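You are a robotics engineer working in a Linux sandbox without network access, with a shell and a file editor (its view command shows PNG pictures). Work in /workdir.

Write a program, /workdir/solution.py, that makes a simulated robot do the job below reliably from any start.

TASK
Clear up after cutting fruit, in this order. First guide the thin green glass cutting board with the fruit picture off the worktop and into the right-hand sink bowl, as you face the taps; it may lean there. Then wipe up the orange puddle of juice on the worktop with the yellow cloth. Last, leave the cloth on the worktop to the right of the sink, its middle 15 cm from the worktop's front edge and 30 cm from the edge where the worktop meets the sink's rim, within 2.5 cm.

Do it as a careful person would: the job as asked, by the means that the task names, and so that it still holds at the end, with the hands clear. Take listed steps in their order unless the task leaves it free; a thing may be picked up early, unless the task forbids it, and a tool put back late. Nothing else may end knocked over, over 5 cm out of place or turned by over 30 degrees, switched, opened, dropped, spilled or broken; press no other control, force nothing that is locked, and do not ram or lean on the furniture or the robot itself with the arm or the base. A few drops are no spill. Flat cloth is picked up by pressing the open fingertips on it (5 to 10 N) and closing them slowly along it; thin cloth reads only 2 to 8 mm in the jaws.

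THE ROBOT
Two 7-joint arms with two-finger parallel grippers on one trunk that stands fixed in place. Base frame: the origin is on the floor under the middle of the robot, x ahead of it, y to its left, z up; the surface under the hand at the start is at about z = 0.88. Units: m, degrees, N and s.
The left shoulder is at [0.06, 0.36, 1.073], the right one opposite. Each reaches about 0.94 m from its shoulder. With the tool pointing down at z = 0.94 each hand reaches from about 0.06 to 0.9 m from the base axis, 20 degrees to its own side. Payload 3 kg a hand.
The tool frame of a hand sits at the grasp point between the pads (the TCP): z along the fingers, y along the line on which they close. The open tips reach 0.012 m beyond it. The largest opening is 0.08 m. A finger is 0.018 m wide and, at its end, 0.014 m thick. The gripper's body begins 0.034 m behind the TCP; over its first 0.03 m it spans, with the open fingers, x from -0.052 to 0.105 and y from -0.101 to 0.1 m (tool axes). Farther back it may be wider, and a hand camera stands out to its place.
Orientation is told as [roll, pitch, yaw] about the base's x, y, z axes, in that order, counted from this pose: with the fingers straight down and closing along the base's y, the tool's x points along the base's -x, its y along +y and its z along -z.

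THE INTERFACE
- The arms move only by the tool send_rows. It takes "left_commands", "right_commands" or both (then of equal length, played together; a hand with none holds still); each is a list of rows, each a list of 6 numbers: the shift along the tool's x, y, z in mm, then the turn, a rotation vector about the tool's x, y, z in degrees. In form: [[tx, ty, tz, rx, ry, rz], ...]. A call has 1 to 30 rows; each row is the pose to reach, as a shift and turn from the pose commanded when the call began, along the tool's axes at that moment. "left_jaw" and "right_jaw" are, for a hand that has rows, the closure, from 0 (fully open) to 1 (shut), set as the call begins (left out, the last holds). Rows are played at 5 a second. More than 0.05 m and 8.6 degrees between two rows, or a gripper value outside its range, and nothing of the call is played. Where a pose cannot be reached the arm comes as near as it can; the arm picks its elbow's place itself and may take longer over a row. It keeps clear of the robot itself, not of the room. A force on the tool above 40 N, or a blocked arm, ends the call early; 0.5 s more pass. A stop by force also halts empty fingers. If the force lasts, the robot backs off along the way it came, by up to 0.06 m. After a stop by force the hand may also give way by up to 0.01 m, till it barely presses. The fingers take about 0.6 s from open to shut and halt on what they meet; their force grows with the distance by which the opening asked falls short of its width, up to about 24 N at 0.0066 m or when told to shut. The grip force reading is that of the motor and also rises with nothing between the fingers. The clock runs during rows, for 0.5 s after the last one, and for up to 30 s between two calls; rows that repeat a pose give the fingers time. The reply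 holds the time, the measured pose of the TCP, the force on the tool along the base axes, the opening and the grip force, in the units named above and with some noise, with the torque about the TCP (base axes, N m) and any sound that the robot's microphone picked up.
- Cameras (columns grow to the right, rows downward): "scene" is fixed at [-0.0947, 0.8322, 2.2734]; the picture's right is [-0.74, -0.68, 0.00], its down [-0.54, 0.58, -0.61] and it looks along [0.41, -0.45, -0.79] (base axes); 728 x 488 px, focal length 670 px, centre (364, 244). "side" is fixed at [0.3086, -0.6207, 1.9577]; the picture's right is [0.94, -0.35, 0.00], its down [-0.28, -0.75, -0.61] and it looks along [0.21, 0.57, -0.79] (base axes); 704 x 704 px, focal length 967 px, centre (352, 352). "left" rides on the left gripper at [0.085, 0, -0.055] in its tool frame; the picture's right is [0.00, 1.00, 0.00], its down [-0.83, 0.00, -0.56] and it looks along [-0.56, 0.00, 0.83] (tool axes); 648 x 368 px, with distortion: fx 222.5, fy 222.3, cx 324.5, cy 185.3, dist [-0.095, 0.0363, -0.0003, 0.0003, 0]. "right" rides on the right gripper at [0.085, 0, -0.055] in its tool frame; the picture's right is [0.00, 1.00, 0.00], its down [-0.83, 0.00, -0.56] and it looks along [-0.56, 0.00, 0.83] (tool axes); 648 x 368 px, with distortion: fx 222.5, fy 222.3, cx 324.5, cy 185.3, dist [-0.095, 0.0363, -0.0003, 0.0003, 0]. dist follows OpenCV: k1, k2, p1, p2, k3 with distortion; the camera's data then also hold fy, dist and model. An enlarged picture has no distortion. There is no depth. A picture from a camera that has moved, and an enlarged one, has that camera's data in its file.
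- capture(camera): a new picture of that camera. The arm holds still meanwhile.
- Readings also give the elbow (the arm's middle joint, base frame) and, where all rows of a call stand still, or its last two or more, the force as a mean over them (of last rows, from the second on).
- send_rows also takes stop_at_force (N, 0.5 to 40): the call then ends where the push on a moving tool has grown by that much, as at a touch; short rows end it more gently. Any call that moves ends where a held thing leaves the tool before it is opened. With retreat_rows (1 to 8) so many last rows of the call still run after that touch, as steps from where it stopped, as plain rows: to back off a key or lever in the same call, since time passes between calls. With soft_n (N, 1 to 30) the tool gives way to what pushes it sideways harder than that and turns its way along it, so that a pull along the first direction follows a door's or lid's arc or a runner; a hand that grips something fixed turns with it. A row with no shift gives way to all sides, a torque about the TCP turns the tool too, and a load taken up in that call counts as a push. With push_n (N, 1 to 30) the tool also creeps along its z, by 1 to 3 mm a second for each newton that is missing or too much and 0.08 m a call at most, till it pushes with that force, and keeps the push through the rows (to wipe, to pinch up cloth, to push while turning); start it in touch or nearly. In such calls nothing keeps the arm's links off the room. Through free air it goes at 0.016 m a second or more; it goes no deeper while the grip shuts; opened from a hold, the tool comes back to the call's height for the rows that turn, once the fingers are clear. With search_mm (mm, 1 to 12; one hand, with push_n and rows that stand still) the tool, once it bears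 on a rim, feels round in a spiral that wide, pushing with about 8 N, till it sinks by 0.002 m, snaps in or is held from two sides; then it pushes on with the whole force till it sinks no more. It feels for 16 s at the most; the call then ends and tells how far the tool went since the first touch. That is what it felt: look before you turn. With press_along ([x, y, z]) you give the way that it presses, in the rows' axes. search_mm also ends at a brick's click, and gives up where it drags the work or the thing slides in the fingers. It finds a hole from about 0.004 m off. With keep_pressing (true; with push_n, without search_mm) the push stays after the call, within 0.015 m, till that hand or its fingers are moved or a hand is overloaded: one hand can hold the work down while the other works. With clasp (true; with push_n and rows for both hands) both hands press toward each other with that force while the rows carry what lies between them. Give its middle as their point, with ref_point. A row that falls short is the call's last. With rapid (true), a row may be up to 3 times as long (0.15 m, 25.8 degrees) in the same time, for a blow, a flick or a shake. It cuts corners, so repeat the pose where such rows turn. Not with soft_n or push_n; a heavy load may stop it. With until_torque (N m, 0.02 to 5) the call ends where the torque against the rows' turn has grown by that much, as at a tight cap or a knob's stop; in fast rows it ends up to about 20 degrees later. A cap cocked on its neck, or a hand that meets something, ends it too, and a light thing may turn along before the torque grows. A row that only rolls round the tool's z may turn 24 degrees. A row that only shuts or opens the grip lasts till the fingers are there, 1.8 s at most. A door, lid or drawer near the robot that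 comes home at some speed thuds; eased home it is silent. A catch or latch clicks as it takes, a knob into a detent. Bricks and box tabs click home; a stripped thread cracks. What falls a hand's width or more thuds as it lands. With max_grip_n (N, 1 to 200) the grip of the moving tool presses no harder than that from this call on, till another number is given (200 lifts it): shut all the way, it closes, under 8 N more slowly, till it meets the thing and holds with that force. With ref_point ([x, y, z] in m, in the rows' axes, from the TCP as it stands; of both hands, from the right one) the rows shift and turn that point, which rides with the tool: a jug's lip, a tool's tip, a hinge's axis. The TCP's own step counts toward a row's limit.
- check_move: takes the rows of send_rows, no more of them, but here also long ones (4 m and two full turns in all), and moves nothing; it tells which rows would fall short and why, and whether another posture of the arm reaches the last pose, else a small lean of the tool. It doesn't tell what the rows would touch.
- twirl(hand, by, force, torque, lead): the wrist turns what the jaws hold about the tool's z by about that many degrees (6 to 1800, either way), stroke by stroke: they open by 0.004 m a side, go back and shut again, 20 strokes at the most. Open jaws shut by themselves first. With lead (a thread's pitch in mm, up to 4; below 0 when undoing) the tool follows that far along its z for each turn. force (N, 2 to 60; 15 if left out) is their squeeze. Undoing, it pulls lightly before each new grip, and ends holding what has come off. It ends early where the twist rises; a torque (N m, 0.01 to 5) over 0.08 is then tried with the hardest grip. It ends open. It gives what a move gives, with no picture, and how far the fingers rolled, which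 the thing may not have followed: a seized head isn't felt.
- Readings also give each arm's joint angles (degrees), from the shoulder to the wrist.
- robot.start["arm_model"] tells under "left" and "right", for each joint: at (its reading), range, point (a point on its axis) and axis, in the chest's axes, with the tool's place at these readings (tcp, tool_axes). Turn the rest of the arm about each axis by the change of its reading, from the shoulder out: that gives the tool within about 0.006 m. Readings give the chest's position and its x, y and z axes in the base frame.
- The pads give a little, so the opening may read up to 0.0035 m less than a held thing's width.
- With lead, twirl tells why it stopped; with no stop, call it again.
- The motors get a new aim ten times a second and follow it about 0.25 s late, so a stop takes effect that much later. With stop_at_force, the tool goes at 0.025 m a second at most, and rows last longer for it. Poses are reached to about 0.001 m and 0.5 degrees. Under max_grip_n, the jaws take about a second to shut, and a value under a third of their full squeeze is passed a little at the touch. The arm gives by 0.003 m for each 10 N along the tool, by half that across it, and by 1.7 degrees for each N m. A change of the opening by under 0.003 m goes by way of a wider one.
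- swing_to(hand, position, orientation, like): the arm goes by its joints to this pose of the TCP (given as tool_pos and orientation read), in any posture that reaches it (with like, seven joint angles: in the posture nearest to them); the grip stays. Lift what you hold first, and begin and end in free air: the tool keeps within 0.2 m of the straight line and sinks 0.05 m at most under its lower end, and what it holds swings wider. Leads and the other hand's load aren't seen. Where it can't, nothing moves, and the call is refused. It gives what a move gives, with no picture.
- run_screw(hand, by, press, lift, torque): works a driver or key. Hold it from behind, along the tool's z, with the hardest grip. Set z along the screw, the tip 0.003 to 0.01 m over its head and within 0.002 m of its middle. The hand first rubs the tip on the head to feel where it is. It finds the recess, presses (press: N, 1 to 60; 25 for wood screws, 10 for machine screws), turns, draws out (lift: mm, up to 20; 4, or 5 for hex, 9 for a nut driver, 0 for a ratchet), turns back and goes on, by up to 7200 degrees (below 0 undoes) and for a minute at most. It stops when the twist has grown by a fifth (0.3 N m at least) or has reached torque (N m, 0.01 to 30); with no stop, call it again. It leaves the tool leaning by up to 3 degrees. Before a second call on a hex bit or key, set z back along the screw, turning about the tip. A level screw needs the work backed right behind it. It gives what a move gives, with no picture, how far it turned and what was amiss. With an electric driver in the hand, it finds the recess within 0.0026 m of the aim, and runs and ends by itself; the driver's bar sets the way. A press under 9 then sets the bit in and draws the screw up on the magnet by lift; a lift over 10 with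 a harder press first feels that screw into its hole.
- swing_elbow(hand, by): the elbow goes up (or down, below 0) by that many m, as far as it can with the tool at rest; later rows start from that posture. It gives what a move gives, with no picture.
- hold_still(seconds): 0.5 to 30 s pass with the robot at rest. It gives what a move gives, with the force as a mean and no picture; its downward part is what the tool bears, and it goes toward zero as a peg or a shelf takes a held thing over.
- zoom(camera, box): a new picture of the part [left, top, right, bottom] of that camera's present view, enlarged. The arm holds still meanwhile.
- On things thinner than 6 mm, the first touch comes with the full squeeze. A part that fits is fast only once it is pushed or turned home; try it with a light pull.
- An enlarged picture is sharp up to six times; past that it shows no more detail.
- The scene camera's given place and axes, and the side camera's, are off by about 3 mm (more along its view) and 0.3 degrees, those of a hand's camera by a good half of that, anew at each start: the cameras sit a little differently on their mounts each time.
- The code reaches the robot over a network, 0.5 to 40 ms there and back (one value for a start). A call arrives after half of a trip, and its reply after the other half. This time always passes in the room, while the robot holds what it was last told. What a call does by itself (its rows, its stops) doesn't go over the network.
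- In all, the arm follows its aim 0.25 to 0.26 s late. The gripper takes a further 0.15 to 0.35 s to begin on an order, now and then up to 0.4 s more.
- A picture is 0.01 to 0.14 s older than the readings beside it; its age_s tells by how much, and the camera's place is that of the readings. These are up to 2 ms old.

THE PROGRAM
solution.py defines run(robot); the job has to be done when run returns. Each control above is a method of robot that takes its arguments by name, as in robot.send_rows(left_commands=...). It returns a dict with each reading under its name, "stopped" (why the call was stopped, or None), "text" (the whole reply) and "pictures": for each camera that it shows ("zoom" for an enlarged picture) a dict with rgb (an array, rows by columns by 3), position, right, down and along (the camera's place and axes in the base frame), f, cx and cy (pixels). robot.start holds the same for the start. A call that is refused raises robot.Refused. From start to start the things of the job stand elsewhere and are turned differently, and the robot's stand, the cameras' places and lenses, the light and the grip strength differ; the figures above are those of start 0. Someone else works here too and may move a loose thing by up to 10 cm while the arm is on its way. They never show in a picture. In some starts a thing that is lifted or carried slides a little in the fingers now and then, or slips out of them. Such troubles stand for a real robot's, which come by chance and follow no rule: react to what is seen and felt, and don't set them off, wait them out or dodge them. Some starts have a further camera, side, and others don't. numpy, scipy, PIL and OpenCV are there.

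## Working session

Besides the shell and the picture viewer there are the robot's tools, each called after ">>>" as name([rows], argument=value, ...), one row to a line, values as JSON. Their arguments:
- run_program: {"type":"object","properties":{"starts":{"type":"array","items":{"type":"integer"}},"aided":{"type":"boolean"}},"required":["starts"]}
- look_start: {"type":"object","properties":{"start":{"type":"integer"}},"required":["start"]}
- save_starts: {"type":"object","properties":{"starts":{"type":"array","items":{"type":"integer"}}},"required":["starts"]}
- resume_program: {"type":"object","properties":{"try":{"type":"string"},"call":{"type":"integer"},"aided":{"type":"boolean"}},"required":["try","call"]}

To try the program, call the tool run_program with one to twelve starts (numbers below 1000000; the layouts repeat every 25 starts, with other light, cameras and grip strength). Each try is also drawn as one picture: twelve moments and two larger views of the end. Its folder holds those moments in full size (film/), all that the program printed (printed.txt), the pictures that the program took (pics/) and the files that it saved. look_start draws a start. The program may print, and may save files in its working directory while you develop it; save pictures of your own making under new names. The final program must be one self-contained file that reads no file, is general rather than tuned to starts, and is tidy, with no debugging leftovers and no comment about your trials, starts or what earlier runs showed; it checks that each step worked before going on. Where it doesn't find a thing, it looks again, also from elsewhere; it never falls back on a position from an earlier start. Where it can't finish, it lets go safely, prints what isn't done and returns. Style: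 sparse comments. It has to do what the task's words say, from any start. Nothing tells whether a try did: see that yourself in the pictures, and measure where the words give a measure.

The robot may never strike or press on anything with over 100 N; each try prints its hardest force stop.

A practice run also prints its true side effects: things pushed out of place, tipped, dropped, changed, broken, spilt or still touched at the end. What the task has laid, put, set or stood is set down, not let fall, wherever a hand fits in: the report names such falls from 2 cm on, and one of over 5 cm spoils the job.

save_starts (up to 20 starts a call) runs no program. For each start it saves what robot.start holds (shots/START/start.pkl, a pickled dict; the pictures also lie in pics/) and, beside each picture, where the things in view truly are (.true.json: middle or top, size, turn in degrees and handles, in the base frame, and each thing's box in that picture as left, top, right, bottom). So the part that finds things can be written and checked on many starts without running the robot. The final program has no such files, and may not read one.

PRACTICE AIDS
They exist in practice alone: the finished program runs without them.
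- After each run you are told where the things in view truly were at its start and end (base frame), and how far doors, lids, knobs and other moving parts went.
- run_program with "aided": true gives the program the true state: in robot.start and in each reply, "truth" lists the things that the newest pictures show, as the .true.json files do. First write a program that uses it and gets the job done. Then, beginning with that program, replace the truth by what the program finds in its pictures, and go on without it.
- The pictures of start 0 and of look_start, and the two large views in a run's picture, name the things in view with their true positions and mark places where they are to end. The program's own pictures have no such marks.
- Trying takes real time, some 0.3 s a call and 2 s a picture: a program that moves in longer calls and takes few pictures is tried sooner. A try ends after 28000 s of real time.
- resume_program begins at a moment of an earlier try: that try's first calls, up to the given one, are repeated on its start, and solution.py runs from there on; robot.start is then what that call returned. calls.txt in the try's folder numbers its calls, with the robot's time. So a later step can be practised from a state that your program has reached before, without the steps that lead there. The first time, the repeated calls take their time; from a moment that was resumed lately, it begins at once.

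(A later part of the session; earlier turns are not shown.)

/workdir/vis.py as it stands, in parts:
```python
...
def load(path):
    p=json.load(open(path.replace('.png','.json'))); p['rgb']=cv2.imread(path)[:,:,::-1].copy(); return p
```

View /workdir/pics/o.png

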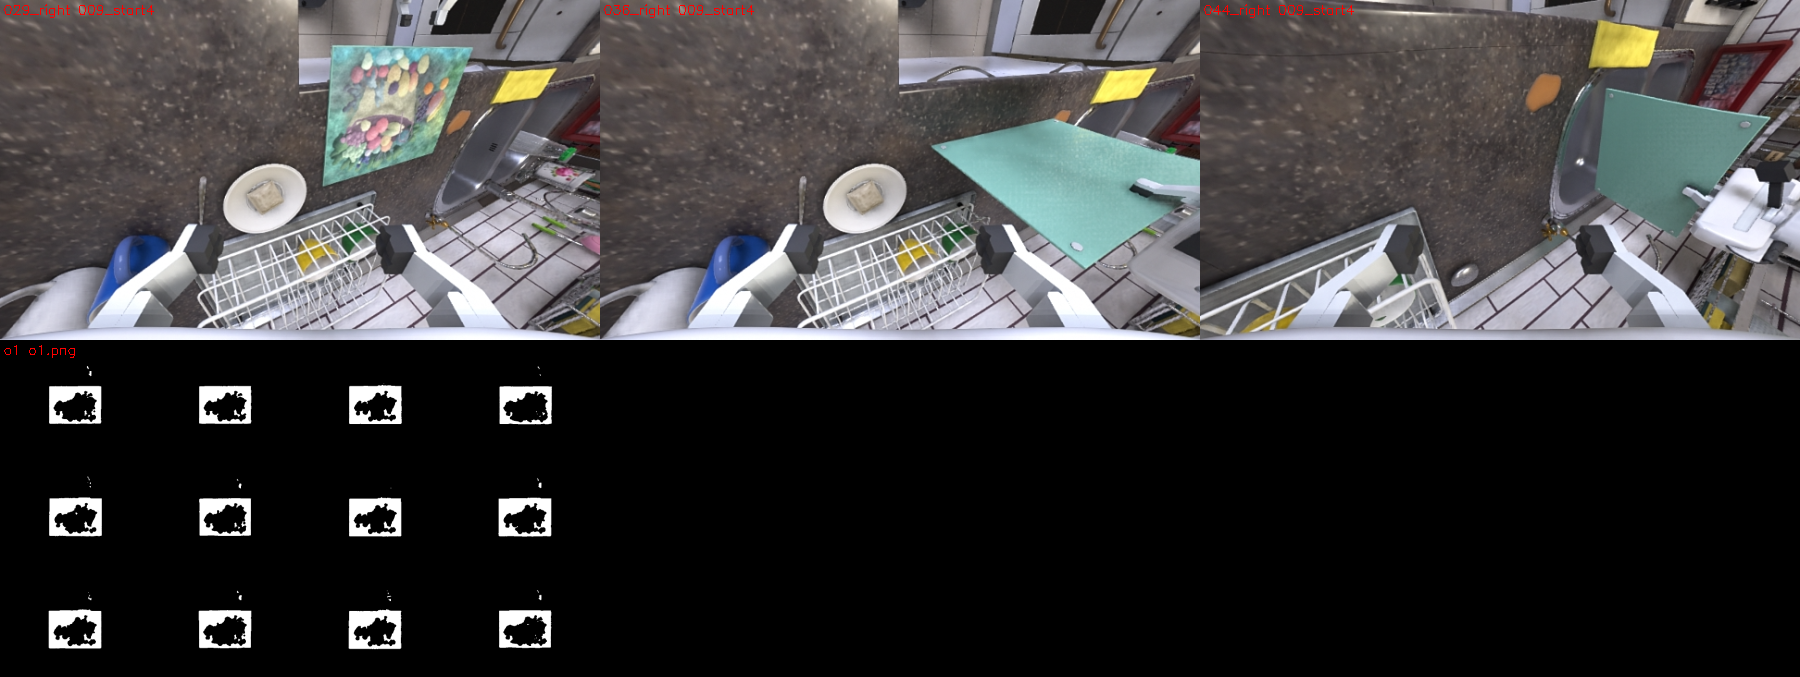

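```bash
cd /workdir; cut -c1-200 runs/011_start4/printed.txt; echo; cut -c1-190 runs/010_start4/printed.txt; echo; sed -n 14,50p runs/009_start4/printed.txt | cut -c1-170
```

```text
0.4799019151882379 0.7379372264609605
1 send_r t=85.2 l [0.7325, 0.3143, 0.9291] [32.2, -0.2, -0.4] [-0.4, -1.9, -0.9] [0.03, 0.0, -0.06] 0.0205 1.0 []
    {'centre': [0.731, 0.363, 0.838], 'yaw': 0.0, 'tilt': 57, 'foot_top_z': [0.729, 0.947]}
3 send_r t=86.5 l [0.7324, 0.3182, 0.9295] [30.4, -0.3, -0.1] [-2.2, -1.6, -1.1] [0.03, 0.02, -0.02] 0.05 1.0 []
4 send_r t=87.6 l [0.7326, 0.3177, 0.9259] [24.4, 0.0, -0.4] [-1.7, -2.4, -2.5] [0.07, 0.0, -0.11] 0.0801 0.1 []
    {'centre': [0.73, 0.352, 0.829], 'yaw': -1.0, 'tilt': 50, 'foot_top_z': [0.729, 0.93]}
6 send_r t=89.8 l [0.7334, 0.3028, 0.9153] [17.4, -0.1, -0.3] [-0.7, -2.5, -2.5] [0.07, 0.0, -0.08] 0.0801 0.1 []
    {'centre': [0.729, 0.346, 0.824], 'yaw': -1.0, 'tilt': 47, 'foot_top_z': [0.729, 0.919]}
8 send_r t=91.9 l [0.7335, 0.2862, 0.9039] [10.5, -0.1, -0.1] [-1.5, -1.2, -3.1] [0.12, 0.04, -0.06] 0.0801 0.1 []
    {'centre': [0.729, 0.34, 0.818], 'yaw': -1.0, 'tilt': 43, 'foot_top_z': [0.729, 0.908]}
10 send_r t=94.1 l [0.7331, 0.2735, 0.8903] [4.2, -0.2, 0.0] [1.0, -1.0, -0.2] [0.02, 0.0, 0.0] 0.0801 0.0 []
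    {'centre': [0.725, 0.338, 0.808], 'yaw': -3.0, 'tilt': 36, 'foot_top_z': [0.728, 0.887]}
12 send_r t=96.1 l [0.7337, 0.2653, 0.878] [0.2, -0.1, 0.0] [-0.2, 0.0, 0.2] [0.03, 0.01, -0.01] 0.0801 0.1 []
    {'centre': [0.725, 0.338, 0.807], 'yaw': -3.0, 'tilt': 35, 'foot_top_z': [0.727, 0.887]}
14 send_r t=98.0 l [0.7325, 0.2577, 0.8669] [0.2, -0.1, 0.0] [-0.6, 0.3, 0.6] [-0.02, -0.01, 0.01] 0.0801 0.1 []
    {'centre': [0.725, 0.338, 0.807], 'yaw': -3.0, 'tilt': 35, 'foot_top_z': [0.727, 0.887]}
16 send_r t=99.8 l [0.733, 0.2523, 0.8606] [0.2, -0.1, 0.0] [0.5, -0.7, 0.5] [0.02, 0.0, -0.02] 0.0801 0.0 []
    {'centre': [0.725, 0.338, 0.807], 'yaw': -3.0, 'tilt': 35, 'foot_top_z': [0.727, 0.887]}

1 send_r t=76.3 l [0.7318, 0.2887, 0.9278] [31.8, 0.1, 0.3] [-0.9, -0.1, -6.6] [-0.32, 0.03, 0.11] 0.004 21.8 []
    {'centre': [0.732, 0.342, 0.84], 'yaw': 1.0, 'tilt': 59, 'foot_top_z': [0.73, 0.95]}
3 send_r t=77.7 l [0.7323, 0.3046, 0.9266] [32.0, 0.0, 0.4] [-0.7, -0.8, -7.3] [-0.24, 0.02, 0.15] 0.0039 21.8 []
4 send_r t=79.1 l [0.7323, 0.3044, 0.9266] [32.0, 0.0, 0.4] [-2.5, 0.4, -7.1] [-0.3, 0.03, 0.23] 0.0039 22.5 []
    {'centre': [0.733, 0.359, 0.839], 'yaw': 1.0, 'tilt': 58, 'foot_top_z': [0.73, 0.948]}
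6 send_r t=80.2 l [0.7324, 0.307, 0.9276] [31.8, 0.2, 0.3] [-2.0, 0.1, -6.6] [-0.36, -0.04, 0.09] 0.004 22.5 ['stopped in row 3 (left hand): the force on the tool changed by as much as was a
7 send_r t=81.5 l [0.7324, 0.307, 0.9275] [31.8, 0.2, 0.3] [-2.3, -1.0, -6.6] [-0.34, -0.03, 0.1] 0.004 22.5 []
    {'centre': [0.732, 0.36, 0.84], 'yaw': 1.0, 'tilt': 59, 'foot_top_z': [0.729, 0.95]}
9 send_r t=82.8 l [0.7316, 0.3118, 0.9276] [31.9, 0.3, 0.4] [-1.7, 0.2, -5.9] [-0.29, 0.08, 0.16] 0.0039 21.6 ['stopped in row 4 (left hand): the force on the tool changed by as much as was 
10 send_r t=84.1 l [0.7314, 0.3118, 0.9275] [31.9, 0.2, 0.3] [-0.8, 0.0, -6.6] [-0.28, 0.08, 0.09] 0.0039 22.0 []
    {'centre': [0.731, 0.366, 0.84], 'yaw': 1.0, 'tilt': 58, 'foot_top_z': [0.73, 0.951]}
12 send_r t=85.1 l [0.7316, 0.312, 0.9272] [32.0, 0.3, 0.4] [-2.1, -1.0, -5.6] [-0.24, 0.16, 0.22] 0.0039 21.9 ['stopped in row 2 (left hand): the force on the tool changed by as much as was
13 send_r t=86.5 l [0.7316, 0.312, 0.9272] [32.0, 0.3, 0.4] [-2.7, -0.6, -6.1] [-0.22, 0.07, 0.21] 0.0039 22.4 []
    {'centre': [0.731, 0.366, 0.84], 'yaw': 1.0, 'tilt': 58, 'foot_top_z': [0.729, 0.95]}
15 send_r t=87.6 l [0.7316, 0.3131, 0.9278] [31.9, 0.2, 0.3] [-2.5, -1.4, -5.7] [-0.38, 0.11, 0.13] 0.0039 22.1 ['stopped in row 3 (left hand): the force on the tool changed by as much as wa
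16 send_r t=89.0 l [0.7316, 0.3131, 0.9279] [31.9, 0.2, 0.3] [-2.7, -1.5, -4.6] [-0.33, 0.08, 0.12] 0.0039 21.8 []
    {'centre': [0.731, 0.367, 0.84], 'yaw': 1.0, 'tilt': 58, 'foot_top_z': [0.729, 0.951]}

16 send_r t=23.7 r [0.5281, -0.1915, 0.9307] [0.2, -0.2, 0.1] [-0.4, -0.1, -1.1] [0.0, 0.01, 0.01] 0.0802 0.1 []
17 send_r t=25.9 r [0.4898, -0.1916, 1.1565] [0.0, 15.5, -0.1] [1.3, 0.1, -0.2] [0.0, 0.01, -0.02] 0.0802 0.0 []
    {'centre': [0.501, -0.19, 0.882], 'yaw': -90.0, 'tilt': 0, 'foot_top_z': [0.88, 0.884]}
19 send_r t=28.9 r [0.4491, -0.5232, 1.1146] [25.3, 0.5, 0.1] [0.3, 0.7, 0.7] [-0.03, 0.02, 0.02] 0.0802 0.0 []
20 send_r t=32.6 l [0.4189, 0.1014, 1.0775] [-0.3, 0.0, -89.9] [0.5, -0.6, 0.0] [0.0, 0.01, 0.04] 0.0798 0.1 []
21 send_r t=36.4 l [0.3333, -0.1899, 0.9959] [89.9, -0.3, -89.8] [0.8, 0.5, 0.0] [0.02, 0.02, -0.05] 0.048 0.0 []
22 send_r t=37.7 l [0.3318, -0.1907, 0.8789] [89.9, -0.3, -89.9] [-1.3, 0.7, 0.9] [0.01, 0.02, -0.02] 0.048 0.0 []
    {'centre': [0.501, -0.19, 0.882], 'yaw': -90.0, 'tilt': 0, 'foot_top_z': [0.88, 0.884]}
24 send_r t=41.1 l [0.4009, -0.1892, 0.8796] [89.8, -0.2, -89.9] [-0.8, -0.7, 0.5] [0.03, -0.01, 0.0] 0.048 0.1 []
25 send_r t=43.4 l [0.4007, -0.1893, 0.882] [90.0, 0.0, -89.9] [-1.4, 0.7, 8.0] [0.13, -0.02, -0.03] 0.0039 22.6 []
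26 send_r t=49.9 l [0.5287, -0.1899, 1.1049] [0.2, -0.2, -90.1] [1.6, 1.5, 2.3] [0.09, -0.52, -0.18] 0.006 22.1 []
27 send_r t=52.3 l [0.5283, -0.1905, 1.1264] [-0.3, 0.1, -89.7] [0.0, 1.0, -8.2] [-0.05, 0.03, -0.01] 0.0038 21.6 []
    {'centre': [0.528, -0.19, 1.026], 'yaw': -90.0, 'tilt': 90, 'foot_top_z': [0.899, 1.153]}
29 send_r t=54.5 l [0.5566, -0.0483, 1.1261] [-0.1, 0.4, -70.1] [-0.1, -0.7, -9.2] [0.04, -0.02, 0.01] 0.0038 21.6 []
30 send_r t=58.6 l [0.6172, 0.2, 1.125] [0.1, 0.4, -0.2] [-0.4, -0.1, -8.1] [0.05, -0.05, -0.01] 0.0038 21.8 []
31 send_r t=59.9 l [0.6286, 0.2589, 1.1259] [0.1, 0.2, 14.9] [0.5, -0.5, -8.4] [0.02, -0.03, -0.06] 0.0038 22.4 []
32 send_r t=62.6 l [0.7271, 0.2868, 1.1256] [0.0, -0.2, 15.3] [1.2, 0.9, -8.6] [-0.02, -0.04, 0.02] 0.0038 22.0 []
33 send_r t=65.6 r [0.5499, -0.2009, 1.111] [35.0, 0.7, 0.1] [0.1, -0.3, -0.1] [0.05, -0.02, 0.01] 0.0802 0.1 []
    {'centre': [0.727, 0.286, 1.025], 'yaw': 15.0, 'tilt': 90, 'foot_top_z': [0.899, 1.151]}
35 send_r t=68.3 l [0.7297, 0.2908, 1.0268] [0.1, 0.4, 15.2] [0.3, 0.3, -8.8] [0.01, -0.02, 0.0] 0.0038 21.9 []
36 send_r t=70.4 l [0.7301, 0.2953, 0.9966] [0.1, 0.2, 0.3] [0.5, 0.3, -9.0] [0.02, -0.01, 0.0] 0.0038 21.6 []
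37 send_r t=73.0 l [0.7295, 0.2968, 0.9628] [19.6, 0.0, 0.0] [-0.2, -0.5, -8.2] [-0.32, 0.04, 0.0] 0.0038 21.7 []
38 send_r t=75.1 l [0.7316, 0.2955, 0.9456] [20.0, 0.0, -0.1] [-0.1, -0.6, -7.9] [-0.22, -0.02, -0.04] 0.0038 22.1 ['stopped in row 8 (left hand): the force on the tool c
    {'centre': [0.731, 0.33, 0.851], 'yaw': 0.0, 'tilt': 70, 'foot_top_z': [0.731, 0.971]}
Traceback (most recent call last):
  File "solution.py", line 161, in run
    L.play([held(yb + (a - 20) * 0.003, zb, a) for a in range(22, 33, 2)])
    ~~~~~~^^^^^^^^^^^^^^^^^^^^^^^^^^^^^^^^^^^^^^^^^^^^^^^^^^^^^^^^^^^^^^^^
  File "solution.py", line 61, in play
    r = self.bot.call("send_rows", **args)
  File "solution.py", line 86, in call
    r = getattr(self.robot, name)(**kw)
```

```bash
cd /workdir; cat kin.py | head -60; python3 - <<'E'
import pickle,numpy as np
st=pickle.load(open('shots/0/start.pkl','rb'))
m=st['arm_model']['left']
print(m)
E
```

```text
import numpy as np,pickle
from scipy.spatial.transform import Rotation as Rot
from scipy.optimize import least_squares
from lib0 import pose_rot,turn,rpy_of
st=pickle.load(open('shots/0/start.pkl','rb'))
def fk(hand,q,full=False):
    m=st['arm_model'][hand]; R=np.eye(3); t=np.array([0,0,1.073]); pts=[]
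    for a,p,ax,qq in zip(m['at'],m['point'],m['axis'],q):
        p=np.array(p); ax=np.array(ax)/np.linalg.norm(ax); Q=turn(ax,qq-a)
        pts.append(R@p+t)
        t=t+R@(p-Q@p); R=R@Q
    P=R@np.array(m['tcp'])+t; T=R@np.array(m['tool_axes']).T
    return (P,T,pts) if full else (P,T)
def ik(hand,p,R,q0,w=1e-4,margin=3):
    rg=np.array(st['arm_model'][hand]['range']); lo,hi=rg[:,0]+margin,rg[:,1]-margin
    q0=np.clip(q0,lo+.1,hi-.1)
    def f(q):
        P,T=fk(hand,q); return np.r_[P-p,0.3*Rot.from_matrix(T@R.T).as_rotvec(),w*(q-q0)*0.1]
    s=least_squares(f,q0,bounds=(lo,hi),max_nfev=60)
    return s.x,np.linalg.norm(s.fun[:6])
def sols(hand,p,R,n=25,seed=0):
    rg=np.array(st['arm_model'][hand]['range']); rs=np.random.RandomState(seed); out=[]
    for i in range(n):
        q,e=ik(hand,np.array(p),R,rs.uniform(rg[:,0],rg[:,1])*0.8)
        if e<0.002:
            mg=np.min(np.minimum(q-rg[:,0],rg[:,1]-q)); out.append((mg,q))
    return sorted(out,key=lambda a:-a[0])
{'at': [2.96, -4.05, -0.56, 113.99, -0.04, 70.05, 2.41], 'range': [[-164.0, 164.0], [-99.0, 99.0], [-164.0, 164.0], [6.0, 174.0], [-164.0, 164.0], [-33.0, 179.0], [-209.0, 119.0]], 'point': [[0.06, 0.36, 0.0], [0.06, 0.36, 0.0], [0.0377, 0.3612, 0.3152], [0.1199, 0.3577, 0.321], [0.5087, 0.3414, 0.2676], [0.5087, 0.3414, 0.2676], [0.5966, 0.3377, 0.1606]], 'axis': [[0.0, 0.0, -1.0], [0.0516, 0.9987, 0.0], [0.0705, -0.0036, -0.9975], [0.0419, 0.9991, -0.0007], [-0.9392, 0.0396, 0.3411], [0.0422, 0.9991, 0.0], [-0.0001, 0.0, 1.0]], 'slides': [False, False, False, False, False, False, False], 'tcp': [0.5967, 0.3377, 0.0606], 'tool_axes': [[-1.0, 0.0001, -0.0001], [0.0001, 1.0, 0.0], [0.0001, 0.0, -1.0]]}
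```

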